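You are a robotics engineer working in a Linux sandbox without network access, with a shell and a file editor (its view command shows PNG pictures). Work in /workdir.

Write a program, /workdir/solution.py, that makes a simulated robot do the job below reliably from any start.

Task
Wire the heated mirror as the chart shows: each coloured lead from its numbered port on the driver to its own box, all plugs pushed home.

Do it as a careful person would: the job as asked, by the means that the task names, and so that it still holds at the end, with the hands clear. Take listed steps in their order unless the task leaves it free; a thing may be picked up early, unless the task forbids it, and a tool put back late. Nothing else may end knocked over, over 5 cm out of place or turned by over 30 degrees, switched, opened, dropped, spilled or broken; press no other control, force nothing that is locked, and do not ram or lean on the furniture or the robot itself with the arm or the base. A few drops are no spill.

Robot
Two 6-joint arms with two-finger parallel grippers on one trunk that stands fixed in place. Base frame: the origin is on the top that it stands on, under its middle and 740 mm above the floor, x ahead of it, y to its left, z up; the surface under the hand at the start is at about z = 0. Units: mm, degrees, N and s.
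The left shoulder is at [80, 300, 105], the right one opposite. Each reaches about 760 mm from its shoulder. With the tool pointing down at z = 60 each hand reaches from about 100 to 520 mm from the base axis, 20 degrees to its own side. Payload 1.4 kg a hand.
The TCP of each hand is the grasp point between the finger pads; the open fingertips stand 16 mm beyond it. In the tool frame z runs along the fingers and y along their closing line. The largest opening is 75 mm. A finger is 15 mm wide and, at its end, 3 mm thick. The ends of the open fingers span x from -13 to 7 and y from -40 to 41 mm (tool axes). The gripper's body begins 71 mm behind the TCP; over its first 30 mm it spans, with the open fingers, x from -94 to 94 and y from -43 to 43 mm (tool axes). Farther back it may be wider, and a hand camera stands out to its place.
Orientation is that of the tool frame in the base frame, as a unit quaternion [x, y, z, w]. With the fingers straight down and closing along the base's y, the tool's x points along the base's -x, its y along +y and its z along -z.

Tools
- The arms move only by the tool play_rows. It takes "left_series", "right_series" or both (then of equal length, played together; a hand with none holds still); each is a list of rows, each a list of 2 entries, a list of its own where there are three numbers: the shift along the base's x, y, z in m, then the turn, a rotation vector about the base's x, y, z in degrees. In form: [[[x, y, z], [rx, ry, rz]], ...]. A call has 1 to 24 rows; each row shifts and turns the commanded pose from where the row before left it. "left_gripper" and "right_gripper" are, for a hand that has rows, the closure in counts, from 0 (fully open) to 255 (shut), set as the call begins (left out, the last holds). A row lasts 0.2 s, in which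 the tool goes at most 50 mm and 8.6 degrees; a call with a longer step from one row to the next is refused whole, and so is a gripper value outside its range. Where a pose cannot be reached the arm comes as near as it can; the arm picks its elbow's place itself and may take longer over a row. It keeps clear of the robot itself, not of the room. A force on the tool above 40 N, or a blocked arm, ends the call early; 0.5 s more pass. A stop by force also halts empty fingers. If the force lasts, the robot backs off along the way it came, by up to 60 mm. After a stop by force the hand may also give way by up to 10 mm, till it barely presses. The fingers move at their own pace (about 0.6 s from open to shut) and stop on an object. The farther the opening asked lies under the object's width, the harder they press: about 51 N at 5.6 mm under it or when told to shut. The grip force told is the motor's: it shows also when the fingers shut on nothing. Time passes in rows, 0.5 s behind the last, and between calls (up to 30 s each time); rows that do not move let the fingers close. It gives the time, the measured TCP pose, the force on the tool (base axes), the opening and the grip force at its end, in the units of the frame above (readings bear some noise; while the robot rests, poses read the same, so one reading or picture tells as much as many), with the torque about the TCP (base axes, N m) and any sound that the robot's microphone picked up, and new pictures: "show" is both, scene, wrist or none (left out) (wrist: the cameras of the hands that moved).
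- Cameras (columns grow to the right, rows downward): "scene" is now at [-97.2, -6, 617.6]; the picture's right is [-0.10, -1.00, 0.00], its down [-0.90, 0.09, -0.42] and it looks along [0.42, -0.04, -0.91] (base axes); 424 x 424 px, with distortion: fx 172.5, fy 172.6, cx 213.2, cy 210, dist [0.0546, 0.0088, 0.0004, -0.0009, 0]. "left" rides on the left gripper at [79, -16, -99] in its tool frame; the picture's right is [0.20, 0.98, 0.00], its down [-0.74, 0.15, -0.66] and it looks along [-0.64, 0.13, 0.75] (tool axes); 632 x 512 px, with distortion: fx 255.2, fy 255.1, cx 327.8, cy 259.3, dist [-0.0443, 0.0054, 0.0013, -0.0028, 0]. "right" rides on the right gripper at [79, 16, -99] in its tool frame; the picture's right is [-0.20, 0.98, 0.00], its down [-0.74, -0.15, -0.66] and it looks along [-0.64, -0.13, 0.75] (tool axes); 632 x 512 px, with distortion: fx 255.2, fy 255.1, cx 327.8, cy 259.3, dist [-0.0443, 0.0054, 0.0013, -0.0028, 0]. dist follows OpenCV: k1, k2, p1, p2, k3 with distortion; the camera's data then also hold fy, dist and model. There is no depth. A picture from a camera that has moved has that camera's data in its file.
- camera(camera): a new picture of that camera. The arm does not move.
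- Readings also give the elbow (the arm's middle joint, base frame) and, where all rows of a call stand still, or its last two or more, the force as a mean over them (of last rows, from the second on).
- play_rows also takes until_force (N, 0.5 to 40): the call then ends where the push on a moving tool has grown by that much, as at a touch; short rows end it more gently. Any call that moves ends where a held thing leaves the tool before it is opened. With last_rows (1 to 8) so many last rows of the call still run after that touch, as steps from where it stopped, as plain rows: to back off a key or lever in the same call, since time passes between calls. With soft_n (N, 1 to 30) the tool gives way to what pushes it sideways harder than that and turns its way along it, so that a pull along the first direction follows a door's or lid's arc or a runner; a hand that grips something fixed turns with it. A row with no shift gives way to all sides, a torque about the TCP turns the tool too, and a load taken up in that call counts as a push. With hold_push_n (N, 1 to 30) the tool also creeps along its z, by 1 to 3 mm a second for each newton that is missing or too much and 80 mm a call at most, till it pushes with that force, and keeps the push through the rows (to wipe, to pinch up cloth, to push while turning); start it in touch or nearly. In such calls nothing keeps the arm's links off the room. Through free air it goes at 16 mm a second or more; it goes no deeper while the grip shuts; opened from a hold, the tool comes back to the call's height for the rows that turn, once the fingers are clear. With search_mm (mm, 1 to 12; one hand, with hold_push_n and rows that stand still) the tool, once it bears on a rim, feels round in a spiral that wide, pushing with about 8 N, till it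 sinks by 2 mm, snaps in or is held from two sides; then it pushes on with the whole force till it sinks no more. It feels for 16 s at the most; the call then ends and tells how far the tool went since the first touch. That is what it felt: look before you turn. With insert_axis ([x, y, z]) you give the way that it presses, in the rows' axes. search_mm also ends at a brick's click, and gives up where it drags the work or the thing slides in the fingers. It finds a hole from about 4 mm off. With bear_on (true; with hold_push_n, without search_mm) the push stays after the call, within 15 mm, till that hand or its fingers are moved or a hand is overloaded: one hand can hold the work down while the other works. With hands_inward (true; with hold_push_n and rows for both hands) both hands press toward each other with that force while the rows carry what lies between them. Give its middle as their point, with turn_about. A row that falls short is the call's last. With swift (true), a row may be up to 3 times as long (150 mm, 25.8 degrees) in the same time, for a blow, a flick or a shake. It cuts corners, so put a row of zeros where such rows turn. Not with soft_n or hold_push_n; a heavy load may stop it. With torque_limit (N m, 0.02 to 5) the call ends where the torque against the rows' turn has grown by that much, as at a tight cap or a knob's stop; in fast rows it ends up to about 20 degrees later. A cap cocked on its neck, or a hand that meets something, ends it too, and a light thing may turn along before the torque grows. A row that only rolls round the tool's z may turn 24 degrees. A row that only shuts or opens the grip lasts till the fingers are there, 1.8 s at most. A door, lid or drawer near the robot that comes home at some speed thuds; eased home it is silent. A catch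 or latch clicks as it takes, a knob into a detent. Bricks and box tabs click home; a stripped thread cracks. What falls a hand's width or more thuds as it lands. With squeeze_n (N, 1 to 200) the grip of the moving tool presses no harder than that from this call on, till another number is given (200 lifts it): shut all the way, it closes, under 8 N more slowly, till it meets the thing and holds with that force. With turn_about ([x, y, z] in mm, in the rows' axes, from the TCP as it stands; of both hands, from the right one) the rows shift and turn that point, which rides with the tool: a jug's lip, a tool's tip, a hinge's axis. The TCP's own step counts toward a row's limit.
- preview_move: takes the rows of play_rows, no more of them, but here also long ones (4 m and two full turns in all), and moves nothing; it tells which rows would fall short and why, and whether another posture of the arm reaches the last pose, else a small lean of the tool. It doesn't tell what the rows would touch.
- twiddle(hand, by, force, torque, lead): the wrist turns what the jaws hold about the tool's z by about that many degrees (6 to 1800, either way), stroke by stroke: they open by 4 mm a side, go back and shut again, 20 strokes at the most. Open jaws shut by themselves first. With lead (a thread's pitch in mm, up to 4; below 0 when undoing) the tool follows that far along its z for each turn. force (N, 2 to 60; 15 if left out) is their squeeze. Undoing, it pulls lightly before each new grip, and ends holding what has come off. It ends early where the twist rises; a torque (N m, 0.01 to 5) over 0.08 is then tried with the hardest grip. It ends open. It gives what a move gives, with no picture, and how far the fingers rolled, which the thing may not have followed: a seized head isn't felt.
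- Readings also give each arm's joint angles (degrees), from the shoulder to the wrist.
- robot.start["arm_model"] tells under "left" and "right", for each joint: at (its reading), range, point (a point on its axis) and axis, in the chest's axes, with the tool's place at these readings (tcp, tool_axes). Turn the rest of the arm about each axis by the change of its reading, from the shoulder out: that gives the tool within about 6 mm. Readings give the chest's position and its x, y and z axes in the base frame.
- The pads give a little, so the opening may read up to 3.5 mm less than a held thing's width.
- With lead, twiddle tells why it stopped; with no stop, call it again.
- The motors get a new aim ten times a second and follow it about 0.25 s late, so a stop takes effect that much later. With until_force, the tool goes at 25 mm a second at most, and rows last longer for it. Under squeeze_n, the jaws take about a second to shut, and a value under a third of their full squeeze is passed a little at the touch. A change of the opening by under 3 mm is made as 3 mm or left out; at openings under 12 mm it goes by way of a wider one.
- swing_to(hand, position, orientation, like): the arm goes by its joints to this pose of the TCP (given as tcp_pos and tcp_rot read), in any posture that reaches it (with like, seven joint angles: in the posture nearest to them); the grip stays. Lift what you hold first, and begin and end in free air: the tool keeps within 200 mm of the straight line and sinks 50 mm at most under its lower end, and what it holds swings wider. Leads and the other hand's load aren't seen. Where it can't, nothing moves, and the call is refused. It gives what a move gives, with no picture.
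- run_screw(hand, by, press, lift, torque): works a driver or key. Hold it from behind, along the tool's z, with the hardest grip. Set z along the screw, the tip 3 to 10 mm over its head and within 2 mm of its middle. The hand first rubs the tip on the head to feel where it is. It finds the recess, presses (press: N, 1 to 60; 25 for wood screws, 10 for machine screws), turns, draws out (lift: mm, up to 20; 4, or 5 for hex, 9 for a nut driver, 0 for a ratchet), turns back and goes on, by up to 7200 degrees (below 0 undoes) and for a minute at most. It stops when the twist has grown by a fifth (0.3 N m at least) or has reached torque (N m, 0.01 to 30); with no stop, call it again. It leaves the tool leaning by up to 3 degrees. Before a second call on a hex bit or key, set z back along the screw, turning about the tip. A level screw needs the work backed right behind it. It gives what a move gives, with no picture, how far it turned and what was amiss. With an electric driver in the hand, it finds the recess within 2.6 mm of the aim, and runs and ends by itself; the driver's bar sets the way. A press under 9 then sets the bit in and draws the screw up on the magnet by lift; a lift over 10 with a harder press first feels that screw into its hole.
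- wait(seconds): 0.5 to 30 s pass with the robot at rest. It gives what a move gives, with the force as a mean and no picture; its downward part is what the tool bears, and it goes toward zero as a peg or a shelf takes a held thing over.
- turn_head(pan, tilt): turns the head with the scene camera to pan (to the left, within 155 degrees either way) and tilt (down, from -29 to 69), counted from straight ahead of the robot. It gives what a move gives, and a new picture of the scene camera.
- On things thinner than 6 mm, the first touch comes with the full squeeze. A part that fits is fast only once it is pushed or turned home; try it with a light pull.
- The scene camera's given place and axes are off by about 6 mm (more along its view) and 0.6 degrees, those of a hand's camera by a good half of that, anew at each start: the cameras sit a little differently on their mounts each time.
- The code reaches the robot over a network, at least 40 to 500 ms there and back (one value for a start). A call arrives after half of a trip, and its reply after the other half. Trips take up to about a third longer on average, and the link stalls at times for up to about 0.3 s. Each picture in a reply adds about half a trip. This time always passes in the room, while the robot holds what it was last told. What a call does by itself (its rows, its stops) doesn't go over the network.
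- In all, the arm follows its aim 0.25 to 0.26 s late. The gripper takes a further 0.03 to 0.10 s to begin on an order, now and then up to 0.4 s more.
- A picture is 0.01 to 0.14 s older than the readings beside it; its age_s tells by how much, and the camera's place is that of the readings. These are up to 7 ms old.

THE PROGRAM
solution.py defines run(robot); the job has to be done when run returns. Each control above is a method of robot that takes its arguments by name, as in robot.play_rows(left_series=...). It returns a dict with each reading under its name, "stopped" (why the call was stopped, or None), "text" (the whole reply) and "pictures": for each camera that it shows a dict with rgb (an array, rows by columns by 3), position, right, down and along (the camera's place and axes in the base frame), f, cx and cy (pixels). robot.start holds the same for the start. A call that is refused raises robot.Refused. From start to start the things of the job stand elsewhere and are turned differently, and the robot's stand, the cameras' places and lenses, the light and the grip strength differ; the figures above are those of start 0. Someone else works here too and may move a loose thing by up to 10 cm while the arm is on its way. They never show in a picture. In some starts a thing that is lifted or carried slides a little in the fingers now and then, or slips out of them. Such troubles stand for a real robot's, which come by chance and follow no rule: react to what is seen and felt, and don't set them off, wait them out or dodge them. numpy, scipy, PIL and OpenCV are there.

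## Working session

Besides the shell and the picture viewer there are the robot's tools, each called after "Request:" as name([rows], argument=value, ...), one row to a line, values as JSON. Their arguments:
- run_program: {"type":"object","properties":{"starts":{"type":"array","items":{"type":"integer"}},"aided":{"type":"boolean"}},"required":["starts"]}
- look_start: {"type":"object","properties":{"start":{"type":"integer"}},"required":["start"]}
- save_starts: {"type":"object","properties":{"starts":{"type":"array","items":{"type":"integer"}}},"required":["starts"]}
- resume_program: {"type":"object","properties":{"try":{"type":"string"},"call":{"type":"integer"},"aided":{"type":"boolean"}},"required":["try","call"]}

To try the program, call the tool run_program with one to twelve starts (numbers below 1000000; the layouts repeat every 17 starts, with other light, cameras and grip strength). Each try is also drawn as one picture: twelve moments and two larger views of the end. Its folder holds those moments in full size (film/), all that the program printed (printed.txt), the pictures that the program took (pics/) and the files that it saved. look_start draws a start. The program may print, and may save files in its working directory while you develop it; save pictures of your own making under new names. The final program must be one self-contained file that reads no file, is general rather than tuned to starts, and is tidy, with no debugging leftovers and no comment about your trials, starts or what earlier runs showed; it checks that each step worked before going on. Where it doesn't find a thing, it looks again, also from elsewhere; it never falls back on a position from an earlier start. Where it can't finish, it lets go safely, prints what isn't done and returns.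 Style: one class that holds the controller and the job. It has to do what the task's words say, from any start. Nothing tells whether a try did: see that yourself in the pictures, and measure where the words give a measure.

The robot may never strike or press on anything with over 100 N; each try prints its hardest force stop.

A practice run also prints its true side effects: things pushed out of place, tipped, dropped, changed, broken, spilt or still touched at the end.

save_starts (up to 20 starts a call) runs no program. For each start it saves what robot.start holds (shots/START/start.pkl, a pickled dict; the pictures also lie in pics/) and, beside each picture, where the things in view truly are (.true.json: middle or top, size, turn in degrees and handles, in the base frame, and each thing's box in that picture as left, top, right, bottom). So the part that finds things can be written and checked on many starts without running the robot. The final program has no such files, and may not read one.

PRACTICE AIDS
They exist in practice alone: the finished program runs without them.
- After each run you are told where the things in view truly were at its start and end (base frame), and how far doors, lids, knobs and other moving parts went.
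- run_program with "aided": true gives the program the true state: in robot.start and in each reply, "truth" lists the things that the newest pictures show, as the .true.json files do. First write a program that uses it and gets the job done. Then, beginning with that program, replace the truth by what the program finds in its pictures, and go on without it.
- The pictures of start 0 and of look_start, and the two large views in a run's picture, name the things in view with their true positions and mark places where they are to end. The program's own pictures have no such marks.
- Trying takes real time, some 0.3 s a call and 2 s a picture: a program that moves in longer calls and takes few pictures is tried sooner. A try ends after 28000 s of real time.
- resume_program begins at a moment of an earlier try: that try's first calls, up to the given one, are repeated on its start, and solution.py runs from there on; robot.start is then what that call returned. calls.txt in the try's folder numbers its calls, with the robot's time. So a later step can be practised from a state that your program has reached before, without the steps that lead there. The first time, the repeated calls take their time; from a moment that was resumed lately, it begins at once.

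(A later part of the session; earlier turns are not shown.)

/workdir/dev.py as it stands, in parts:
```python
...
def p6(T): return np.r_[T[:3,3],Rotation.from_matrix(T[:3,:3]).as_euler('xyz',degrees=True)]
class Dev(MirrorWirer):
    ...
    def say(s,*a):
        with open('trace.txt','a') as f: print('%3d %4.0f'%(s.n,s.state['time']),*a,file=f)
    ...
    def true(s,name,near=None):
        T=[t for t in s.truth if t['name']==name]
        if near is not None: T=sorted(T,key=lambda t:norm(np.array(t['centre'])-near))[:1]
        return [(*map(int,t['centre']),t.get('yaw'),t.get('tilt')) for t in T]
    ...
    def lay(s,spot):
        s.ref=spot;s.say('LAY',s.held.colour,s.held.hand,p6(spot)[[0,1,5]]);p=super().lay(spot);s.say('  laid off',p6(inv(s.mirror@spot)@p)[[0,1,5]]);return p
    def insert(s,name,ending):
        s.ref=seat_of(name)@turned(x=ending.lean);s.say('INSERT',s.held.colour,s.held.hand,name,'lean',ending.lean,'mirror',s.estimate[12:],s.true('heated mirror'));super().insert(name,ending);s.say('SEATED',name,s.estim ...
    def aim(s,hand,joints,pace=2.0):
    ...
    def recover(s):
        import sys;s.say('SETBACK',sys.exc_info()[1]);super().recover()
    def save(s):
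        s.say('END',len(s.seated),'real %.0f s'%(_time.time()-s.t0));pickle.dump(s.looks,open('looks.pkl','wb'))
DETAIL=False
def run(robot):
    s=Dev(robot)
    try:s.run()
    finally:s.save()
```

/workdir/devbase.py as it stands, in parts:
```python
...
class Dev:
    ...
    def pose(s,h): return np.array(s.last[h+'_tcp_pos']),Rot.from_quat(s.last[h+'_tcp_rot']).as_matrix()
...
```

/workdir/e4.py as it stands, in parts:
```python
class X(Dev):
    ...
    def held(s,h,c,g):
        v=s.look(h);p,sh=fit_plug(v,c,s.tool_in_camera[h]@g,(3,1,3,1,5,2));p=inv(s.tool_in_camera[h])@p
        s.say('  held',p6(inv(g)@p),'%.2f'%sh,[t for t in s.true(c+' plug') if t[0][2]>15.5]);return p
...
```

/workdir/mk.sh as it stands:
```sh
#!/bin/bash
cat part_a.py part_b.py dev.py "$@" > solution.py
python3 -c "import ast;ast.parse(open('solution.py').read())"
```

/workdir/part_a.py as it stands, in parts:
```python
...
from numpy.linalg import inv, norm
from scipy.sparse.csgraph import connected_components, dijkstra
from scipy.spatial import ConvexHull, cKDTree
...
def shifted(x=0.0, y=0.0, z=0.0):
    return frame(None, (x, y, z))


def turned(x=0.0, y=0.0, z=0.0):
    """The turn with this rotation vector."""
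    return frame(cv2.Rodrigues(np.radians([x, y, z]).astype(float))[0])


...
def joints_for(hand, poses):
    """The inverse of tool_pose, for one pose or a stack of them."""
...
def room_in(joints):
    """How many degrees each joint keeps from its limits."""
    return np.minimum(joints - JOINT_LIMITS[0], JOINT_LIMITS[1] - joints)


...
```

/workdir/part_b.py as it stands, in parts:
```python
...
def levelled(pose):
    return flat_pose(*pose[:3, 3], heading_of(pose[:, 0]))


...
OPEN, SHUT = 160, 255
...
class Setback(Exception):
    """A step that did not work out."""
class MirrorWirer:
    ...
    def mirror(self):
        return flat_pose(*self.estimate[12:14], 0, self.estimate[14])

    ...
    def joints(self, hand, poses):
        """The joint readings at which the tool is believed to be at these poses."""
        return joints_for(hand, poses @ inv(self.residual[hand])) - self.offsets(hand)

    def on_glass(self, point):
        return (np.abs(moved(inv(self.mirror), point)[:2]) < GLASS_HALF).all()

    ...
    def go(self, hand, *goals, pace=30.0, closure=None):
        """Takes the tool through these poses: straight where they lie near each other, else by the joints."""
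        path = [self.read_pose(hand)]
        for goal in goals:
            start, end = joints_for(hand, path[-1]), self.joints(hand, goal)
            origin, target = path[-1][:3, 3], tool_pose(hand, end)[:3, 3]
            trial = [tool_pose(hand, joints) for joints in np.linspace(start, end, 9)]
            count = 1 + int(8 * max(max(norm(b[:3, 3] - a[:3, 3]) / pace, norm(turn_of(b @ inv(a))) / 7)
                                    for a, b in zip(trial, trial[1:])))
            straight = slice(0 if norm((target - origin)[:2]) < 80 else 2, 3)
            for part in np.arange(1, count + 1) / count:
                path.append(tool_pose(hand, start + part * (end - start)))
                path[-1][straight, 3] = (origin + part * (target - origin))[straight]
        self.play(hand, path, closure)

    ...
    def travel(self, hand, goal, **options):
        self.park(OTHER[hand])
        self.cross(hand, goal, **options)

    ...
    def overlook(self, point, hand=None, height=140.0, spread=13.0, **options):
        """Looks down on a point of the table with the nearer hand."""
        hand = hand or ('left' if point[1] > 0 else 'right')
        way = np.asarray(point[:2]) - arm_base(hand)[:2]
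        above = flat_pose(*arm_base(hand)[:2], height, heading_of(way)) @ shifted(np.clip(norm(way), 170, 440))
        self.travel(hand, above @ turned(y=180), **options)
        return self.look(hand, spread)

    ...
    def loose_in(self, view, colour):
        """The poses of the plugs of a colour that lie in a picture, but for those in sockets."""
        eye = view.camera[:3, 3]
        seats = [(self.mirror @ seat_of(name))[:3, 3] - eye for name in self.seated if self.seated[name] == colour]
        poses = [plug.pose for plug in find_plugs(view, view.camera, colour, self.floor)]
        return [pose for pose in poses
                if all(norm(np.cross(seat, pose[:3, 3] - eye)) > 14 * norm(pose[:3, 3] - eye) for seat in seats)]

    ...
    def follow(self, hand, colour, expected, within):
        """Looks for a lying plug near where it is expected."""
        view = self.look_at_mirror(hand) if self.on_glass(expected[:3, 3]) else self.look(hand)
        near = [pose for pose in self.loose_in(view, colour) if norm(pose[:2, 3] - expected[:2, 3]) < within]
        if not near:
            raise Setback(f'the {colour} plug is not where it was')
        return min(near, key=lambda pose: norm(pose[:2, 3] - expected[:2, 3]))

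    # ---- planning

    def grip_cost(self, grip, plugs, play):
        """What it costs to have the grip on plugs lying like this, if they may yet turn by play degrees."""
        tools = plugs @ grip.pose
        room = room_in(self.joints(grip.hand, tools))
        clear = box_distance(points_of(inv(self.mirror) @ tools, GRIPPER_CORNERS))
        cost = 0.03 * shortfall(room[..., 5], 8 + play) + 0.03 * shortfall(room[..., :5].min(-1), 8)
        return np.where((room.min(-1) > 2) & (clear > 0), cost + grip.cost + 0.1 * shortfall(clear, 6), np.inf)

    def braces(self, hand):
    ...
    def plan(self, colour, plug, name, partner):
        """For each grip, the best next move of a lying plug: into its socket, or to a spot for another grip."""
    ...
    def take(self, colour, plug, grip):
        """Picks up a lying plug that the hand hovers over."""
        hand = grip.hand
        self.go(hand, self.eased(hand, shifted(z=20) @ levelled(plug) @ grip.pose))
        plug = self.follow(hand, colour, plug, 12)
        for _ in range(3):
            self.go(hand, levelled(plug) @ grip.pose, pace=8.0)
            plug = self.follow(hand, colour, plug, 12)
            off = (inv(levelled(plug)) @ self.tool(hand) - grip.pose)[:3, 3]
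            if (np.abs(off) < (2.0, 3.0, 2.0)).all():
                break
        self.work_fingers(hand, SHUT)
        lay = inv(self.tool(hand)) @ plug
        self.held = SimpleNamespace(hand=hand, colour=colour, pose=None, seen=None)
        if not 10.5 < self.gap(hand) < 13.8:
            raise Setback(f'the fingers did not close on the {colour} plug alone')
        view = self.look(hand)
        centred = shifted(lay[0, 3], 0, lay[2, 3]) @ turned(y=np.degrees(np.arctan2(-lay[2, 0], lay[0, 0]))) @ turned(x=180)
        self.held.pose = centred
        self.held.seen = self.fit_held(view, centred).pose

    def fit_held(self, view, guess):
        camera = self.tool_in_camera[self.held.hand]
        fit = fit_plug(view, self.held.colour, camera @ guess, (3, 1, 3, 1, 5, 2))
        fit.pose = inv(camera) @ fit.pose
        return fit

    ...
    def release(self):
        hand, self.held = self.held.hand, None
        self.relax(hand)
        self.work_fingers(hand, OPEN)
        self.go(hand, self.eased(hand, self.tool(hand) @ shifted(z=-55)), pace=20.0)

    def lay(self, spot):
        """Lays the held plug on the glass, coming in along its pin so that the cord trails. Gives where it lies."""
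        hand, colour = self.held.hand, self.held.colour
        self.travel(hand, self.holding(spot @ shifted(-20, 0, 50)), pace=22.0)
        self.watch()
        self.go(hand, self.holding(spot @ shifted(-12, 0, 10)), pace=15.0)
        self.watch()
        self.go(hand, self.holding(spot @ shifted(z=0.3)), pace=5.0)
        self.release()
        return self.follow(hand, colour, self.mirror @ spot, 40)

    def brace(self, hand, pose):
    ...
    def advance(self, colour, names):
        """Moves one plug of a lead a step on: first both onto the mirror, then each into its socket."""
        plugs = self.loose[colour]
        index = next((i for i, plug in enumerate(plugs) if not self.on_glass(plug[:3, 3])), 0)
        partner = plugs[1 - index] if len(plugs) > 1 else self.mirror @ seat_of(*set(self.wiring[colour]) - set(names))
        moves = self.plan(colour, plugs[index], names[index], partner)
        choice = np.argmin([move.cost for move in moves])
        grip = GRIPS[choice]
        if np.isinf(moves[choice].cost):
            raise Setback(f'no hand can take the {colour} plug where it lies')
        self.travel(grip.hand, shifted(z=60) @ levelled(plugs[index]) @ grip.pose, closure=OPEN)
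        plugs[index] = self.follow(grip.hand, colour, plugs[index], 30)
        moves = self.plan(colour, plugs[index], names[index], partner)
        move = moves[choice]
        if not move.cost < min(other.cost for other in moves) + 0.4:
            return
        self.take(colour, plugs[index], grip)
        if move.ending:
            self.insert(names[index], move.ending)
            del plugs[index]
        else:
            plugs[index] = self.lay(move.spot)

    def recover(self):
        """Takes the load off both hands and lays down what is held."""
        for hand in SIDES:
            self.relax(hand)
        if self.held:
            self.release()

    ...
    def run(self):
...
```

View /workdir/runs/011_start0/film.png

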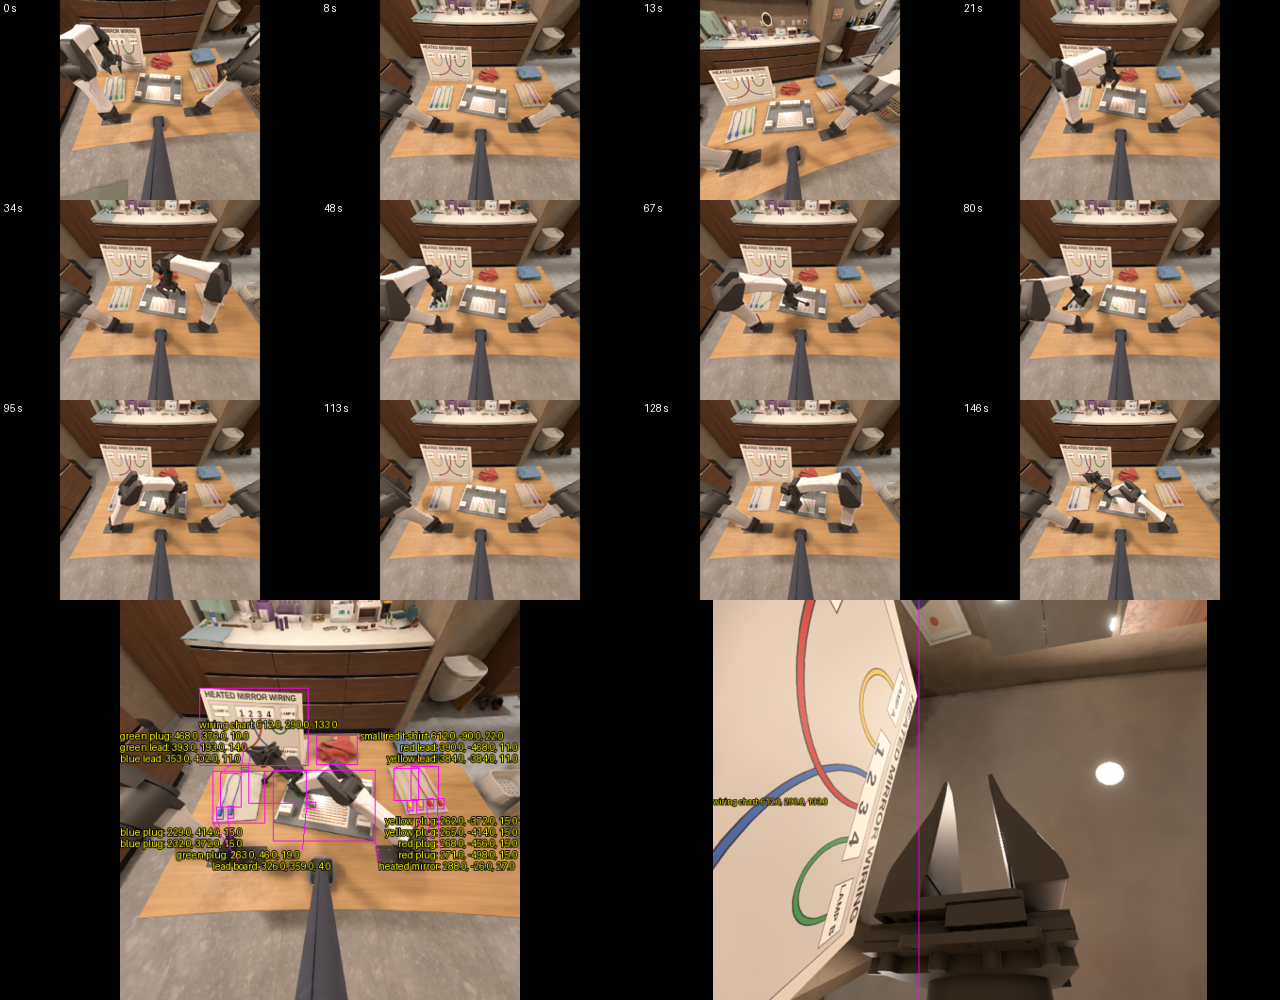

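```bash
cd /workdir && grep -v "look\|held" runs/011_start13/trace.txt | cut -c1-190
```

```text
 20   48  plan yellow 1 from [ -78.9 -273.6  171.2] [inf inf inf inf inf 1.6 1.9 1.8] 5 [-80. -60. 132.]
 22   53    plug [ 226.5 -197.    14.5   -2.3   -0.5  174.2] in tool [ -2.8   3.8  70.4 177.6   0.4  -0.1] [(213, -203, 15, -101.0, 90)]
 22   53  plan yellow 1 from [ -76.2 -272.5  171.6] [inf inf inf inf inf 1.6 1.9 1.8] 5 [-80. -60. 132.]
 24   56    plug [ 225.7 -197.7   14.7    0.2   -0.4  174.3] in tool [  3.5  -0.4  32.9 179.9   0.3  -0.2] [(213, -203, 15, -101.0, 90)]
 26   58    plug [ 225.2 -197.8   15.6   -1.3   -1.9  172.7] in tool [  1.9   0.2  10.4 178.6   1.8   1.3] [(213, -203, 15, -101.0, 90)]
 28   60 LAY yellow right [-80. -60. 132.]
 30   64    at [-29.3  -5.6  49.8  -0.5  -0.1   0.2] [(219, -7, 67, -140.0, 89)]
 32   66    at [-13.7  -0.6  11.   -0.1  -0.1   0.3] [(205, 2, 29, -140.0, 89)]
 36   71    plug [216.9   5.   18.5  -0.   -0.  130.2] in tool [-17.8  -2.8  60.6 179.9   1.9   1.1] [(207, -5, 19, -142.0, 90)]
 36   71   laid off [-20.1   2.9  -1.4]
 36   71  plan yellow LAMP A from [ -65.4 -322.3  174. ] [inf inf inf inf inf 2.6 2.9 2.8] 5 [ -80.   15. -144.]
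 38   77    plug [ 217.9 -234.2   12.7    0.5   -1.2 -164. ] in tool [   3.     3.6   77.5 -179.2    1.2  -22.2] [(202, -243, 15, -76.0, 90)]
 38   77  plan yellow LAMP A from [ -66.5 -316.1 -163.7] [inf inf inf inf inf 2.6 3.  2.8] 5 [ -80.   15. -144.]
 40   80    plug [ 217.9 -233.    15.2   -0.5    0.1 -163.1] in tool [  5.2   1.4  29.8 179.2   0.4  -2. ] [(202, -243, 15, -76.0, 90)]
 42   82    plug [ 217.1 -231.9   16.2    0.1   -0.2 -165.2] in tool [  3.    0.5  11.7 179.5  -0.    2.1] [(202, -243, 15, -76.0, 90)]
 44   84 LAY yellow right [ -80.   15. -144.]
 47   92    at [-19.8   5.5  45.2  -1.8   2.2   0.3] [(219, 94, 64, -56.0, 88)]
 49   94    at [-10.9  -0.9  10.5  -0.4   0.    0.2] [(208, 95, 29, -56.0, 90)]
 53   99    plug [214.7  96.4  18.5   0.   -0.  154.3] in tool [   2.    -9.4   62.6 -177.4   -0.1   60.7] [(207, 84, 21, -25.0, 101)]
 53   99   laid off [ -5.3   7.  -61. ]
 53   99  plan yellow 1 from [-68.2 -78.9 131. ] [inf 1.6 inf 1.8 0.6 1.6 1.9 1.8] 4 END lean 10 brace [ -93.   157.3   66.7 -151.5    9.8 -129.8]
 55  105 SETBACK the yellow plug is not where it was
 60  122  plan yellow 1 from [-70.6  12.  156.1] [inf 1.2 1.5 1.4 0.6 1.2 1.8 1.4] 4 END lean 10 brace [ -93.   157.3   66.7 -151.5    9.8 -129.7]
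 64  138    plug [211.4  98.3  18.5   0.   -0.  156.6] in tool [   9.    -0.7   74.3 -179.3  -19.7  178.1] [(207, 84, 21, -25.0, 101)]
 64  138  plan yellow 1 from [-75.4  14.1 157.3] [inf 1.2 1.5 1.4 0.6 1.2 1.8 1.4] 4 END lean 10 brace [ -93.   157.2   66.7 -151.5    9.8 -129.6]
 66  141    plug [209.7  99.2  18.5   0.   -0.  156.6] in tool [  -1.2    1.5   33.5 -179.6  -20.   179.7] [(207, 84, 21, -25.0, 101)]
 68  143    plug [214.1  97.6  18.5   0.    0.  154.9] in tool [  -1.2   -0.    10.8  179.3  -19.9 -178. ] [(207, 84, 21, -25.0, 101)]
 70  145    plug [214.4  97.8  18.5  -0.    0.  154.3] in tool [  -1.3   -0.2   10.8  179.6  -20.  -178.1] [(207, 84, 21, -25.0, 101)]
 72  146    plug [214.4  98.   18.5   0.    0.  153.9] in tool [  -7.8   -0.1   13.3  179.8  -20.3 -179.6] [(207, 84, 21, -25.0, 101)]
 74  149 INSERT yellow right 1 lean 10 mirror [287.   84.2  -0.8] [(279, 69, 27, -93.0, 0)]
 76  157 STOP stopped in row 6 (right hand): the force on the tool passed its limit at 40 N (the readings are from after the stop); the commanded pose is now the measured one
 76  157 SETBACK the right hand was stopped: stopped in row 6 (right hand): the force on the tool passed its limit at 40 N (the readings are from after the stop); the commanded pose is now t
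 89  197  plan yellow LAMP A from [153.7 244.2  53.2] [0.3 inf 1.8 inf inf inf inf inf] 0 END lean 0 brace [  96.4  -68.6   68.2  180.    15.  -135. ]
 91  202    plug [442.  323.   12.3   0.6   1.8  53.7] in tool [  19.     0.4   67.8 -178.5  -21.4  178.3] [(445, 305, 7, -39.0, 90)]
 91  202  plan yellow LAMP A from [151.7 240.8  54.5] [0.3 inf 1.7 inf inf inf inf inf] 0 END lean 0 brace [  96.4  -68.6   68.2  180.    15.  -135. ]
 93  205    plug [441.8 321.4  10.3   1.8   2.4  54.7] in tool [   2.1    0.8   35.1 -177.9  -22.3  178.9] [(445, 305, 7, -39.0, 90)]
 95  207    plug [441.8 322.    9.    2.5   1.3  54.7] in tool [  -7.9   -0.8   14.6 -177.7  -21.4 -179.8] [(445, 305, 7, -39.0, 90)]
 97  209 INSERT yellow left LAMP A lean 0 mirror [287.   84.2  -0.8] [(285, 122, 27, -83.0, 0)]
100  219 STOP stopped in row 3 (left hand): the arm was blocked (forearm on something outside); the commanded pose is now the measured one
100  219 SETBACK the left hand was stopped: stopped in row 3 (left hand): the arm was blocked (forearm on something outside); the commanded pose is now the measured one
102  222 STOP stopped in row 3 (left hand): the arm was blocked (hand on something outside); the commanded pose is now the measured one
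102  222 END 0 real 362 s
```

```bash
cd /workdir && python3 - <<'E'
s=open('part_b.py').read()
s=s.replace("""        centred = shifted(lay[0, 3], 0, lay[2, 3]) @ turned(y=np.degrees(np.arctan2(-lay[2, 0], lay[0, 0]))) @ turned(x=180)
        self.held.pose = centred
        self.held.seen = self.fit_held(view, centred).pose
""","""        pitch = np.degrees(np.arctan2(-lay[2, 0], lay[0, 0]))
        self.held.pose = shifted(lay[0, 3], 0, lay[2, 3]) @ turned(y=pitch) @ turned(x=180 if lay[0, 0] > 0 else 0)
        self.held.seen = self.fit_held(view, self.held.pose).pose
""")
s=s.replace("""            start, end = joints_for(hand, path[-1]), self.joints(hand, goal)
""","""            start, end = joints_for(hand, path[-1]), self.joints(hand, goal)
            if room_in(end).min() < -5:
                raise Setback(f'the {hand} arm cannot reach its goal')
""")
s=s.replace("""        self.travel(grip.hand, shifted(z=60) @ levelled(plugs[index]) @ grip.pose, closure=OPEN)
        plugs[index] = self.follow(grip.hand, colour, plugs[index], 30)
        moves = self.plan(colour, plugs[index], names[index], partner)
        move = moves[choice]
        if not move.cost < min(other.cost for other in moves) + 0.4:
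            return
""","""        self.travel(grip.hand, shifted(z=60) @ levelled(plugs[index]) @ grip.pose, closure=OPEN)
        expected, plugs[index] = plugs[index], self.follow(grip.hand, colour, plugs[index], 40)
        moves = self.plan(colour, plugs[index], names[index], partner)
        move = moves[choice]
        if not move.cost < min(other.cost for other in moves) + 0.4 or expected[:3, 0] @ plugs[index][:3, 0] < 0.5:
            return
""")
s=s.replace("""        else:
            plugs[index] = self.lay(move.spot)
""","""        else:
            self.lay(move.spot)
            plugs[index] = self.mirror @ move.spot
        self.refresh(grip.hand, colour)
""")
s=s.replace("""        self.release()
        return self.follow(hand, colour, self.mirror @ spot, 40)
""","""        self.release()
""")
s=s.replace("""so that the cord trails. Gives where it lies.\"\"\"
        hand, colour = self.held.hand, self.held.colour
""","""so that the cord trails.\"\"\"
        hand = self.held.hand
""")
s=s.replace("""    # ---- planning

    def grip_cost""","""    def refresh(self, hand, colour):
        \"\"\"Looks over the mirror and notes where the springy cord has left a lead's loose plugs.\"\"\"
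        plugs = self.loose[colour]
        if not plugs:
            return
        lying = [plug[:3, 3] for plug in plugs if self.on_glass(plug[:3, 3])]
        found = self.loose_in(self.overlook(np.mean(lying or [self.mirror[:3, 3]], axis=0), hand), colour)
        if found:
            apart = np.array([[norm(pose[:2, 3] - plug[:2, 3]) for pose in found] for plug in plugs])
            for old, new in zip(*linear_sum_assignment(np.minimum(apart, 150) ** 2)):
                if apart[old, new] < 150:
                    plugs[old] = found[new]

    # ---- planning

    def grip_cost""")
open('part_b.py','w').write(s)
s=open('part_a.py').read()
s=s.replace("from scipy.sparse.csgraph","from scipy.optimize import linear_sum_assignment\nfrom scipy.sparse.csgraph")
open('part_a.py','w').write(s)
s=open('dev.py').read()
s=s.replace("""p=super().lay(spot);s.say('  laid off',p6(inv(s.mirror@spot)@p)[[0,1,5]]);return p""","""super().lay(spot)
    def refresh(s,hand,colour):
        a=[p6(inv(s.mirror)@p)[[0,1,5]] for p in s.loose[colour]];super().refresh(hand,colour);s.say('  refresh',*a,'->',*[p6(inv(s.mirror)@p)[[0,1,5]] for p in s.loose[colour]],s.true(colour+' plug'))""")
s=s.replace("""    try:s.run()
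""","""    try:s.run()
    except Exception: s.say('CRASH',traceback.format_exc()[-900:]);print('CRASH',traceback.format_exc()[-200:])
""")
s=s.replace("""        import sys;s.say('SETBACK',sys.exc_info()[1]);super().recover()""","""        import sys;s.say('SETBACK',sys.exc_info()[1]);s.backs=getattr(s,'backs',0)+1
        if s.backs>MAXBACK: raise RuntimeError('too many setbacks')
        super().recover()""").replace("DETAIL=False","DETAIL=False;MAXBACK=3")
open('dev.py','w').write(s)
E
./mk.sh
```

```text
(no output)
```

Request:
run_program(starts=[0,13,5], aided=true)

```text
start 0: the program ran to its end; ended at 223 s after 117 calls; force stops 0; side effects: none; picture: runs/012_start0/film.png
truly, at the start (base frame, mm): yellow lead middle [384.0, -384.0, 11.0]; yellow plug middle [262.0, -372.0, 15.0], turned -86.0 degrees; yellow plug middle [265.0, -414.0, 15.0], turned -86.0 degrees; blue lead middle [352.0, 390.0, 11.0]; blue plug middle [230.0, 365.0, 15.0], turned -88.0 degrees; red lead middle [390.0, -468.0, 11.0]; red plug middle [268.0, -456.0, 15.0], turned -86.0 degrees; red plug middle [271.0, -498.0, 15.0], turned -86.0 degrees; green lead middle [355.0, 306.0, 11.0]; green plug middle [234.0, 323.0, 15.0], turned -88.0 degrees; green plug middle [235.0, 281.0, 15.0], turned -88.0 degrees; lead board middle [324.0, 347.0, 4.0], turned -88.0 degrees; cable board middle [357.0, -429.0, 4.0], turned -86.0 degrees; wiring chart middle [612.0, 290.0, 133.0], turned -92.0 degrees; heated mirror middle [288.0, -26.0, 27.0], turned -101.0 degrees; folded green t-shirt middle [615.0, -499.0, 10.0], turned -1.0 degrees
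truly, at the end (base frame, mm): yellow lead middle [384.0, -384.0, 11.0]; yellow plug middle [262.0, -372.0, 15.0], turned -86.0 degrees; yellow plug middle [265.0, -414.0, 15.0], turned -86.0 degrees; blue lead middle [352.0, 390.0, 11.0]; blue plug middle [229.0, 407.0, 15.0], turned -88.0 degrees; blue plug middle [230.0, 365.0, 15.0], turned -88.0 degrees; red lead middle [390.0, -468.0, 11.0]; red plug middle [268.0, -456.0, 15.0], turned -86.0 degrees; red plug middle [271.0, -498.0, 15.0], turned -86.0 degrees; green lead middle [232.0, -166.0, 25.0]; green plug middle [168.0, -58.0, 19.0], turned 31.0 degrees; green plug middle [331.0, -100.0, 33.0], turned -22.0 degrees; heated mirror middle [288.0, -26.0, 27.0], turned -101.0 degrees; small red t-shirt middle [612.0, -90.0, 22.0], its own corners (two of the hem, then the upper outer ends) [[561.0, -113.0, 3.0], [616.0, -84.0, 2.0], [644.0, -152.0, 1.0], [568.0, 25.0, 2.0]], the middle of its top edge [657.0, -55.0, 2.0], 22% lying open; lead board middle [324.0, 347.0, 4.0], turned -88.0 degrees; cable board middle [357.0, -429.0, 4.0], turned -86.0 degrees
solution.py:629: RuntimeWarning: overflow encountered in multiply
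  distance = CELL * cv2.distanceTransform((~taken).astype(np.uint8), cv2.DIST_L2, 5)
Setback: the pin could not be lined up
Setback: no hand can take the green plug where it lies
Setback: no hand can take the green plug where it lies
Setback: no hand can take the green plug where it lies
CRASH le "solution.py", line 1250, in recover
    if s.backs>MAXBACK: raise RuntimeError('too many setbacks')
                        ^^^^^^^^^^^^^^^^^^^^^^^^^^^^^^^^^^^^^^^
RuntimeError: too many setbacks

start 13: the program ran to its end; ended at 24 s after 10 calls; force stops 0; side effects: none; picture: runs/012_start13/film.png
truly, at the start (base frame, mm): yellow lead middle [328.0, -247.0, 11.0]; yellow plug middle [213.0, -203.0, 15.0], turned -101.0 degrees; yellow plug middle [205.0, -244.0, 15.0], turned -101.0 degrees; blue lead middle [342.0, 496.0, 11.0]; blue plug middle [226.0, 539.0, 15.0], turned -101.0 degrees; blue plug middle [218.0, 498.0, 15.0], turned -101.0 degrees; red lead middle [312.0, -329.0, 11.0]; red plug middle [197.0, -285.0, 15.0], turned -101.0 degrees; red plug middle [189.0, -327.0, 15.0], turned -101.0 degrees; green lead middle [327.0, 413.0, 11.0]; cable board middle [290.0, -282.0, 4.0], turned -101.0 degrees; folded blue t-shirt middle [568.0, -347.0, 31.0], turned 1.0 degrees; wiring chart middle [577.0, 413.0, 133.0], turned -89.0 degrees; folded green t-shirt middle [565.0, -349.0, 10.0], turned -1.0 degrees; lead board middle [305.0, 460.0, 4.0], turned -101.0 degrees; heated mirror middle [279.0, 69.0, 27.0], turned -93.0 degrees
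truly, at the end (base frame, mm): yellow lead middle [328.0, -247.0, 11.0]; yellow plug middle [213.0, -203.0, 15.0], turned -101.0 degrees; yellow plug middle [205.0, -244.0, 15.0], turned -101.0 degrees; blue lead middle [342.0, 496.0, 11.0]; red lead middle [312.0, -329.0, 11.0]; red plug middle [197.0, -285.0, 15.0], turned -101.0 degrees; red plug middle [189.0, -327.0, 15.0], turned -101.0 degrees; green lead middle [327.0, 413.0, 11.0]; green plug middle [204.0, 415.0, 15.0], turned -101.0 degrees; lead board middle [305.0, 460.0, 4.0], turned -101.0 degrees; cable board middle [290.0, -282.0, 4.0], turned -101.0 degrees
CRASH 8, in run
    self.find_wiring()
    ~~~~~~~~~~~~~~~~^^
  File "solution.py", line 882, in find_wiring
    raise Setback('the chart could not be read')
<run_path>.Setback: the chart could not be read

start 5: the program ran to its end; ended at 228 s after 125 calls; force stops 0; side effects: none; picture: runs/012_start5/film.png
truly, at the start (base frame, mm): yellow lead middle [360.0, -579.0, 11.0]; yellow plug middle [238.0, -578.0, 15.0], turned -81.0 degrees; yellow plug middle [244.0, -619.0, 15.0], turned -81.0 degrees; blue lead middle [396.0, 195.0, 11.0]; blue plug middle [282.0, 245.0, 15.0], turned -104.0 degrees; blue plug middle [272.0, 204.0, 15.0], turned -104.0 degrees; red lead middle [374.0, -662.0, 11.0]; red plug middle [251.0, -661.0, 15.0], turned -81.0 degrees; red plug middle [258.0, -702.0, 15.0], turned -81.0 degrees; green lead middle [376.0, 113.0, 11.0]; green plug middle [264.0, 163.0, 15.0], turned -104.0 degrees; green plug middle [254.0, 122.0, 15.0], turned -104.0 degrees; heated mirror middle [300.0, -220.0, 27.0], turned -101.0 degrees; lead board middle [357.0, 161.0, 4.0], turned -104.0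 degrees; small red t-shirt middle [612.0, -190.0, 22.0], its own corners (two of the hem, then the upper outer ends) [[561.0, -213.0, 3.0], [616.0, -184.0, 2.0], [644.0, -252.0, 1.0], [568.0, -75.0, 2.0]], the middle of its top edge [657.0, -155.0, 2.0], 22% lying open; wiring chart middle [630.0, 162.0, 133.0], turned -90.0 degrees
truly, at the end (base frame, mm): yellow lead middle [264.0, -159.0, 25.0]; yellow plug middle [370.0, -169.0, 34.0], turned -101.0 degrees; yellow plug middle [329.0, -52.0, 20.0], turned -61.0 degrees; blue lead middle [396.0, 195.0, 11.0]; blue plug middle [282.0, 245.0, 15.0], turned -104.0 degrees; blue plug middle [272.0, 204.0, 15.0], turned -104.0 degrees; red lead middle [374.0, -662.0, 11.0]; red plug middle [251.0, -661.0, 15.0], turned -81.0 degrees; green lead middle [376.0, 113.0, 11.0]; green plug middle [264.0, 163.0, 15.0], turned -104.0 degrees; green plug middle [254.0, 122.0, 15.0], turned -104.0 degrees; heated mirror middle [300.0, -220.0, 27.0], turned -101.0 degrees; small red t-shirt middle [612.0, -190.0, 22.0], its own corners (two of the hem, then the upper outer ends) [[561.0, -213.0, 3.0], [616.0, -184.0, 2.0], [644.0, -252.0, 1.0], [568.0, -75.0, 2.0]], the middle of its top edge [657.0, -155.0, 2.0], 22% lying open; lead board middle [357.0, 161.0, 4.0], turned -104.0 degrees; wiring chart middle [630.0, 162.0, 133.0], turned -90.0 degrees
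solution.py:629: RuntimeWarning: overflow encountered in multiply
  distance = CELL * cv2.distanceTransform((~taken).astype(np.uint8), cv2.DIST_L2, 5)
Setback: the right hand was stopped: stopped in row 5 (right hand): the arm was blocked; the commanded pose is now the measured one
Setback: no hand can take the yellow plug where it lies
Setback: no hand can take the yellow plug where it lies
Setback: no hand can take the yellow plug where it lies
CRASH le "solution.py", line 1250, in recover
    if s.backs>MAXBACK: raise RuntimeError('too many setbacks')
                        ^^^^^^^^^^^^^^^^^^^^^^^^^^^^^^^^^^^^^^^
RuntimeError: too many setbacks
```

```bash
cd /workdir; awk '$1>=50' runs/012_start0/trace.txt | grep -v "^ *File\|^    " | cut -c1-170 | head -100
```

```text
 52  104     look l 408 0.85  corr [ 0.3 -2.7 -1.1  0.1 -0.1  0.2] F [0.8, -2.1, -0.2] gap 27.9
 52  104   refresh [ -97.5   61.7 -117.5] [-80. -30. 156.] -> [-119.2   41.6  171.7] [ -89.   -38.4 -163.2] [(193, -47, 19, -110.0, 90), (178, 38, 19, -128.0, 90)]
 52  104  plan green 4 from [-119.2   41.6  171.7] [inf 1.2 1.5 1.4 0.2 1.2 1.1 1.4] 4 END lean 0 brace [ 97.  155.3  69.  180.    0.  162.7]
 56  121     look r 191 0.80  corr [-0.2  3.6  2.9 -0.4 -0.1  0.2] F [0.5, 0.2, 2.2] gap 28.3
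 56  121    plug [176.6  36.8  18.5   0.   -0.  160.3] in tool [  11.1   -4.6   71.1 -179.9  -20.3  179.3] [(178, 38, 19, -128.0, 90)]
 56  121  plan green 4 from [-119.6   42.   172.3] [inf 1.2 1.5 1.4 0.2 1.2 1.1 1.4] 4 END lean 0 brace [ 97.  155.3  69.  180.    0.  162.7]
 58  124     look r 195 0.78  corr [ 1.3 -1.3 -0.7  0.1 -0.1  0. ] F [-4.4, -8.0, -3.1] gap 28.3
 58  124    plug [176.9  36.7  18.6   0.   -0.  160.8] in tool [ -1.2   1.7  30.3 179.9 -20.2 179.8] [(178, 38, 19, -128.0, 90)]
 60  126     look r 186 0.78  corr [ 0.   0.8 -0.2 -0.1  0.   0.1] F [0.8, 0.7, 2.7] gap 28.3
 60  126    plug [177.   36.5  18.5  -0.   -0.  160.7] in tool [  -5.1   -0.5   14.6  179.9  -20.2 -179.9] [(178, 38, 19, -128.0, 90)]
 62  128     look r 189 0.79  corr [ 1.   0.1  0.2  0.   0.  -0. ] F [2.5, 1.6, 2.2] gap 12.2
 62  128     held [-0.2 -0.   1.6  0.1 -0.6 -0.6] 0.71
 62  128 INSERT green right 4 lean 0 mirror [284.4 -29.4 -12. ] [(288, -26, 27, -101.0, 0)]
 65  137     look r 237 0.84  corr [-1.6  0.4 -2.7  0.1  0.5 -0.3] F [0.6, -0.2, 3.4] gap 12.2
 65  137     held [-1.2  0.2  2.2  0.  -2.3  0. ] 0.83
 65  137    at [-34.9   0.2  40.9   0.1   0.7   0.7] [(305, -95, 73, 128.0, 90)]
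 70  150     aim l F [-2.9, 1.9, 19.8] moved [ 0.1 -0.6  6.   0.1  0.8  0.1]
 71  150     look r 201 0.81  corr [ 0.3  0.4  0.5 -0.3  0.1 -0.1] F [0.2, 0.4, 0.1] gap 12.0
 71  150     held [-1.1  0.1  2.2 -0.1 -1.9 -0.5] 0.84
 71  150    at [-28.9   1.1   0.    0.2   0.    0.1] [(311, -94, 34, 54.0, 90)]
 73  152     look r 180 0.80  corr [-1.5 -1.   0.6  0.2 -0.1  0.1] F [-5.1, -5.2, -0.8] gap 12.0
 73  152     held [-1.1  0.1  2.2 -0.1 -2.1 -0.7] 0.85
 73  152    at [-23.   -2.5  -2.2  -0.2  -0.   -0.3] [(316, -99, 32, -40.0, 90)]
 75  154     look r 171 0.78  corr [ 1.2  0.7 -0.7 -0.2 -0.  -0.1] F [-2.1, -1.2, -0.9] gap 12.0
 75  154     held [-0.9  0.1  2.1 -0.  -1.9 -0.5] 0.77
 75  154    at [-15.5   1.2   1.9   0.2  -0.5  -0.3] [(324, -97, 36, 12.0, 91)]
 77  155     look r 158 0.77  corr [-0.5 -0.4  0.1  0.1  0.1  0.1] F [-4.9, -6.3, -2.6] gap 12.0
 77  155     held [-2.   0.2  2.8  0.  -1.2 -0.6] 0.80
 77  155    at [-14.4  -0.7   0.3  -0.2  -0.6   0.1] [(327, -99, 33, -37.0, 90)]
 79  157     look r 154 0.76  corr [ 0.6  0.3 -0.1  0.  -0.1 -0.1] F [-0.6, 1.3, 1.2] gap 12.0
 79  157     held [-0.8  0.4  2.1 -0.1 -1.7 -1.1] 0.79
 79  157    at [-12.5  -0.1   1.   -0.    0.2   0.1] [(329, -99, 34, -5.0, 91)]
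 81  158     look r 155 0.76  corr [-0.  -0.  -0.1  0.   0.1  0. ] F [-2.8, -1.0, 1.5] gap 12.0
 81  158     held [-1.2  0.4  1.9 -0.3 -4.2 -0.7] 0.80
 81  158    at [-12.4  -0.1   1.   -0.    0.2   0.1] [(329, -99, 34, -4.0, 91)]
 83  160     look r 153 0.76  corr [-0.9 -0.2  0.2 -0.  -0.   0.1] F [-1.8, -1.5, 5.1] gap 12.0
 83  160     held [-1.   0.4  2.3 -0.  -1.5 -1. ] 0.70
 83  160    at [-12.1  -0.1   1.    0.1   0.3   0.1] [(329, -99, 34, 13.0, 90)]
 85  161     look r 151 0.75  corr [ 0.8  0.5 -0.3 -0.1 -0.  -0.2] F [-2.2, -0.6, 1.5] gap 12.0
 85  161     held [-1.6  0.5  2.5 -0.2 -1.6 -0.5] 0.81
 85  161    at [-13.1  -0.1   2.    0.1  -0.8   0.1] [(330, -99, 34, 14.0, 90)]
 87  163     look r 152 0.77  corr [ 0.2  0.2 -0.2 -0.  -0.   0.1] F [-5.3, -1.4, 2.6] gap 12.0
 87  163     held [-0.5  0.6  1.9 -0.4  0.6 -0.8] 0.74
 87  163    at [-11.8  -0.    2.    0.2  -0.7  -0. ] [(331, -99, 34, 28.0, 90)]
 89  164     look r 154 0.78  corr [-0.2 -0.1 -0.1  0.1  0.  -0.1] F [-5.3, -2.4, 3.6] gap 12.0
 89  164     held [-0.2  0.6  1.5 -0.3  0.1 -0.9] 0.77
 89  164    at [-11.6  -0.1   2.4  -0.1   0.3   0.1] [(331, -99, 34, 164.0, 89)]
 91  166     look r 154 0.77  corr [ 0.  -0.1  0.1  0.   0.1  0. ] F [-1.6, 0.5, 7.0] gap 12.0
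 91  166     held [-1.4  0.8  2.6 -0.2  1.3 -0.4] 0.69
 91  166    at [-12.7  -0.1   3.3   0.    2.1   0.1] [(331, -99, 34, 154.0, 90)]
 93  168     look r 150 0.76  corr [-0.2 -0.2  0.1 -0.1  0.   0.1] F [0.2, 1.2, 10.0] gap 12.0
 93  168     held [-1.1  0.8  2.2 -0.4 -0.  -0.8] 0.75
 93  168    at [-12.6  -0.2   2.5   0.1   0.3   0.2] [(331, -99, 33, -5.0, 91)]
 95  169     look r 148 0.75  corr [-0.1  0.  -0.4 -0.  -0.1 -0.1] F [-3.2, -1.4, 10.4] gap 12.0
 95  169     held [ 0.8  0.5  0.9 -0.6 -1.2 -0.8] 0.79
 95  169    at [-12.6  -0.1   2.3  -0.1   0.1   0.2] [(331, -100, 33, -13.0, 92)]
 95  169 SETBACK the pin could not be lined up
 96  171     aim l F [0.5, 0.4, 2.4] moved [ 0.4 -0.9 -2.5  0.  -0.2  0.1]
101  182     look l 371 0.88  corr [-1.9  0.8 -1.   0.1  0.2 -0.3] F [0.7, -1.5, 1.1] gap 27.9
105  195     look r 374 0.90  corr [ 0.4  0.2  2.5  0.7 -0.2  0.5] F [-0.8, -1.1, -1.0] gap 27.9
105  195  plan green 4 from [ 72.1 -59.5  -2. ] [inf inf inf inf inf inf inf inf] 0 END lean 0 brace [ -89.6 -162.    66.7  151.5    9.8  170.9]
105  195 SETBACK no hand can take the green plug where it lies
107  199     look r 336 0.82  corr [-0.2  1.2 -2.3  0.1 -0.3 -0.2] F [-0.4, 0.8, -1.2] gap 27.9
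109  202     look r 350 0.88  corr [ 0.4 -1.1  1.4 -0.3  0.7  0.3] F [0.1, -2.0, -1.2] gap 27.9
109  202  plan green 4 from [ 62.3 -59.7  -1.5] [0.9 inf inf inf 0.5 inf 1.2 inf] 4 END lean 0 brace [ 97.  155.3  69.  180.    0.  162.8]
111  208     look r 158 0.83  corr [-0.3 -0.2 -2.   0.1 -0.2 -0.4] F [0.1, 0.2, 1.7] gap 27.9
111  208    plug [ 343.3 -109.6   18.5    0.    -0.    -5.1] in tool [   5.4   -9.3   77.6 -177.4  -20.1  172.1] [(331, -100, 33, -22.0, 93)]
111  208  plan green 4 from [ 73.3 -66.5   7. ] [inf inf inf inf inf inf inf inf] 0 END lean -10 brace [ -89.6 -162.    66.7  151.5    9.8  170.8]
111  208  plan green 4 from [ 73.3 -66.5   7. ] [inf inf inf inf inf inf inf inf] 0 END lean -10 brace [ -89.6 -162.    66.7  151.5    9.8  170.8]
111  208 SETBACK no hand can take the green plug where it lies
113  213     look r 319 0.82  corr [ 0.3  0.8 -0.1  0.2 -0.3  0. ] F [-3.1, -0.9, -0.7] gap 27.9
115  217     look r 338 0.87  corr [-0.2 -0.8  2.1 -0.1  0.6  0.3] F [1.3, 1.4, 2.2] gap 27.9
115  217  plan green 4 from [ 62.8 -58.8   1.1] [0.9 inf inf inf 0.5 inf inf inf] 4 END lean 0 brace [ 97.  155.3  69.  180.    0.  162.8]
117  222     look r 175 0.84  corr [ 0.8  0.5 -2.2 -0.1 -0.2 -0.5] F [1.1, 2.5, 2.4] gap 27.9
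117  222    plug [ 344.1 -108.9   18.5    0.     0.    -4.5] in tool [   2.    -5.1   81.5 -177.9  -20.5  174.4] [(331, -100, 33, -22.0, 93)]
117  222  plan green 4 from [ 73.7 -65.4   7.5] [inf inf inf inf inf inf inf inf] 0 END lean -10 brace [ -89.6 -162.    66.7  151.5    9.8  170.7]
117  222  plan green 4 from [ 73.7 -65.4   7.5] [inf inf inf inf inf inf inf inf] 0 END lean -10 brace [ -89.6 -162.    66.7  151.5    9.8  170.7]
117  222 SETBACK no hand can take the green plug where it lies
117  222 CRASH Traceback (most recent call last):
<run_path>.Setback: no hand can take the green plug where it lies
During handling of the above exception, another exception occurred:
Traceback (most recent call last):
RuntimeError: too many setbacks
117  222 END 0 real 317 s
```

```bash
cd /workdir && grep -v "look\|held\| plug \[" runs/012_start5/trace.txt | cut -c1-200 | head -70
```

```text
 22   59  plan yellow 1 from [  -9.4 -375.5 -160.1] [inf inf inf inf inf 2.  2.3 2.2] 5 [-20. -75.  84.]
 24   64  plan yellow 1 from [  -7.8 -370.8 -160.1] [inf inf inf inf inf 2.  2.3 2.2] 5 [-20. -75.  84.]
 30   71 LAY yellow right [-20. -75.  84.]
 32   76    at [-18.1  -5.3  49.1   0.   -0.9   0.6] [(266, -310, 69, 164.0, 91)]
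 34   78    at [-11.7   0.1  10.4   0.1  -3.3  -0.3] [(262, -303, 29, 163.0, 90)]
 39   88   refresh [-20. -75.  84.] [  18.9 -414.  -157.8] -> [-20.4 -79.6 122.6] [  17.8 -405.  -132. ] [(265, -295, 19, -159.0, 90), (240, -618, 15, -52.0, 90)]
 39   88  plan yellow LAMP A from [  17.8 -405.  -132. ] [inf inf inf inf 2.3 2.3 2.6 2.5] 5 [ -80.   60. -156.]
 41   94  plan yellow LAMP A from [  16.9 -401.9 -131.1] [inf inf inf inf 2.3 2.3 2.6 2.5] 5 [ -80.   45. -144.]
 47  100 LAY yellow right [ -80.   45. -144.]
 50  109    at [-18.8   3.2  52.5   1.1  -0.3   0. ] [(249, -156, 72, -65.0, 90)]
 52  110    at [-13.4   1.1   8.7   0.7   0.1  -0.3] [(244, -156, 28, -65.0, 90)]
 57  117   refresh [-17.4 -79.5 123.4] [ -80.   45. -144.] -> [  39.2 -174.9  167.3] [-71.8  39.6 163.7] [(306, -400, 19, 65.0, 90), (237, -168, 21, -23.0, 101)]
 57  117  plan yellow 1 from [  39.2 -174.9  167.3] [inf inf inf inf inf 2.1 inf 2.2] 5 [-80. -45. 108.]
 59  122  plan yellow 1 from [  39.9 -175.6  166.8] [inf inf inf inf inf 2.2 inf 2.2] 7 [-80. -45. 108.]
 69  131 LAY yellow right [-80. -45. 108.]
 71  135    at [-21.9  -1.2  37.1   0.3   0.9   0.4] [(217, -271, 57, 8.0, 89)]
 73  137    at [-14.4  -3.4   8.2  -0.2   0.4  -0.2] [(218, -263, 28, 7.0, 90)]
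 78  146   refresh [-80. -45. 108.] [-71.8  39.5 163.6] -> [-81.  -43.  109.2] [-68.1  34.  160. ] [(212, -247, 19, 9.0, 90), (239, -174, 21, -26.0, 100)]
 78  146  plan yellow 1 from [-81.  -43.  109.2] [inf inf inf inf 1.  2.  2.3 2.2] 4 END lean 20 brace [ -90.8  161.    66.7 -151.5    9.8 -160.2]
 80  151  plan yellow 1 from [-81.1 -42.9 109.4] [inf inf inf inf 1.  2.  2.3 2.2] 4 END lean 20 brace [ -90.8  161.    66.7 -151.5    9.8 -160.2]
 86  158 INSERT yellow right 1 lean 20 mirror [ 288.8 -222.   -11. ] [(300, -220, 27, -101.0, 0)]
 88  164    at [-32.   14.2  34.3   0.9   0.1   0.3] [(344, -163, 71, -100.0, 90)]
 93  177     aim l F [-0.5, 1.4, 21.4] moved [ 8.8 15.   8.9 -2.8  2.7 -0.4]
 94  177    at [-31.8  -0.   -0.1  -0.2  -0.1  -0.1] [(344, -164, 34, -101.0, 90)]
 96  179    at [-22.2  -1.7  -1.   -0.3   0.3  -0. ] [(353, -167, 32, -101.0, 90)]
 98  181    at [-17.3  -0.8  -0.4  -0.    0.1  -0. ] [(358, -168, 33, -101.0, 90)]
100  182    at [-13.5   0.9   0.2   0.1  -0.1   0. ] [(362, -167, 34, -101.0, 91)]
102  183    at [-11.3   0.3   0.7  -0.   -0.2  -0. ] [(364, -168, 35, -101.0, 91)]
103  185     aim r F [-1.9, 1.0, -0.7] moved [-1.5 -0.4  0.8  0.2 -0.3 -0.2]
104  186     aim r F [-1.0, 0.8, -1.2] moved [-1.7 -0.2  0.8 -0.  -0.3  0.1]
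105  188     aim r F [-4.1, 2.2, -3.7] moved [-2.2 -0.4  0.1  0.1 -0.4  0. ]
106  190     aim r F [-4.6, 3.2, -4.5] moved [-2.   0.1  0.7  0.1 -0.3  0.2]
107  191     aim r F [-10.0, 3.3, -4.7] moved [-1.7 -0.2  0.4  0.1 -0.2 -0.2]
108  194 STOP stopped in row 5 (right hand): the arm was blocked; the commanded pose is now the measured one
108  194 SETBACK the right hand was stopped: stopped in row 5 (right hand): the arm was blocked; the commanded pose is now the measured one
109  195     aim l F [-0.9, 1.6, -0.3] moved [ -28.2 -110.4  -13.6   22.    -3.1   -2.5]
121  222  plan yellow 1 from [63.8 64.4 -6.9] [inf inf inf inf inf inf inf inf] 0 END lean -20 brace [ -86.  -154.7   69.   180.     0.   164.4]
121  222 SETBACK no hand can take the yellow plug where it lies
123  225  plan yellow 1 from [65.3 64.7 -4.8] [inf inf inf inf inf inf inf inf] 0 END lean -20 brace [ -86.  -154.7   69.   180.     0.   164.5]
123  225 SETBACK no hand can take the yellow plug where it lies
125  228  plan yellow 1 from [65.3 65.  -6.2] [inf inf inf inf inf inf inf inf] 0 END lean -20 brace [ -86.  -154.7   69.   180.     0.   164.5]
125  228 SETBACK no hand can take the yellow plug where it lies
125  228 CRASH Traceback (most recent call last):
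  File "solution.py", line 1180, in wire
    self.advance(colour, names)
    ~~~~~~~~~~~~^^^^^^^^^^^^^^^
  File "solution.py", line 1148, in advance
    raise Setback(f'no hand can take the {colour} plug where it lies')
<run_path>.Setback: no hand can take the yellow plug where it lies

During handling of the above exception, another exception occurred:

Traceback (most recent call last):
  File "solution.py", line 1257, in run
    try:s.run()
        ~~~~~^^
  File "solution.py", line 1192, in run
    self.wire(colour, hints[colour])
    ~~~~~~~~~^^^^^^^^^^^^^^^^^^^^^^^
  File "solution.py", line 1185, in wire
    self.recover()
    ~~~~~~~~~~~~^^
  File "solution.py", line 1250, in recover
    if s.backs>MAXBACK: raise RuntimeError('too many setbacks')
                        ^^^^^^^^^^^^^^^^^^^^^^^^^^^^^^^^^^^^^^^
RuntimeError: too many setbacks

125  228 END 0 real 337 s
```

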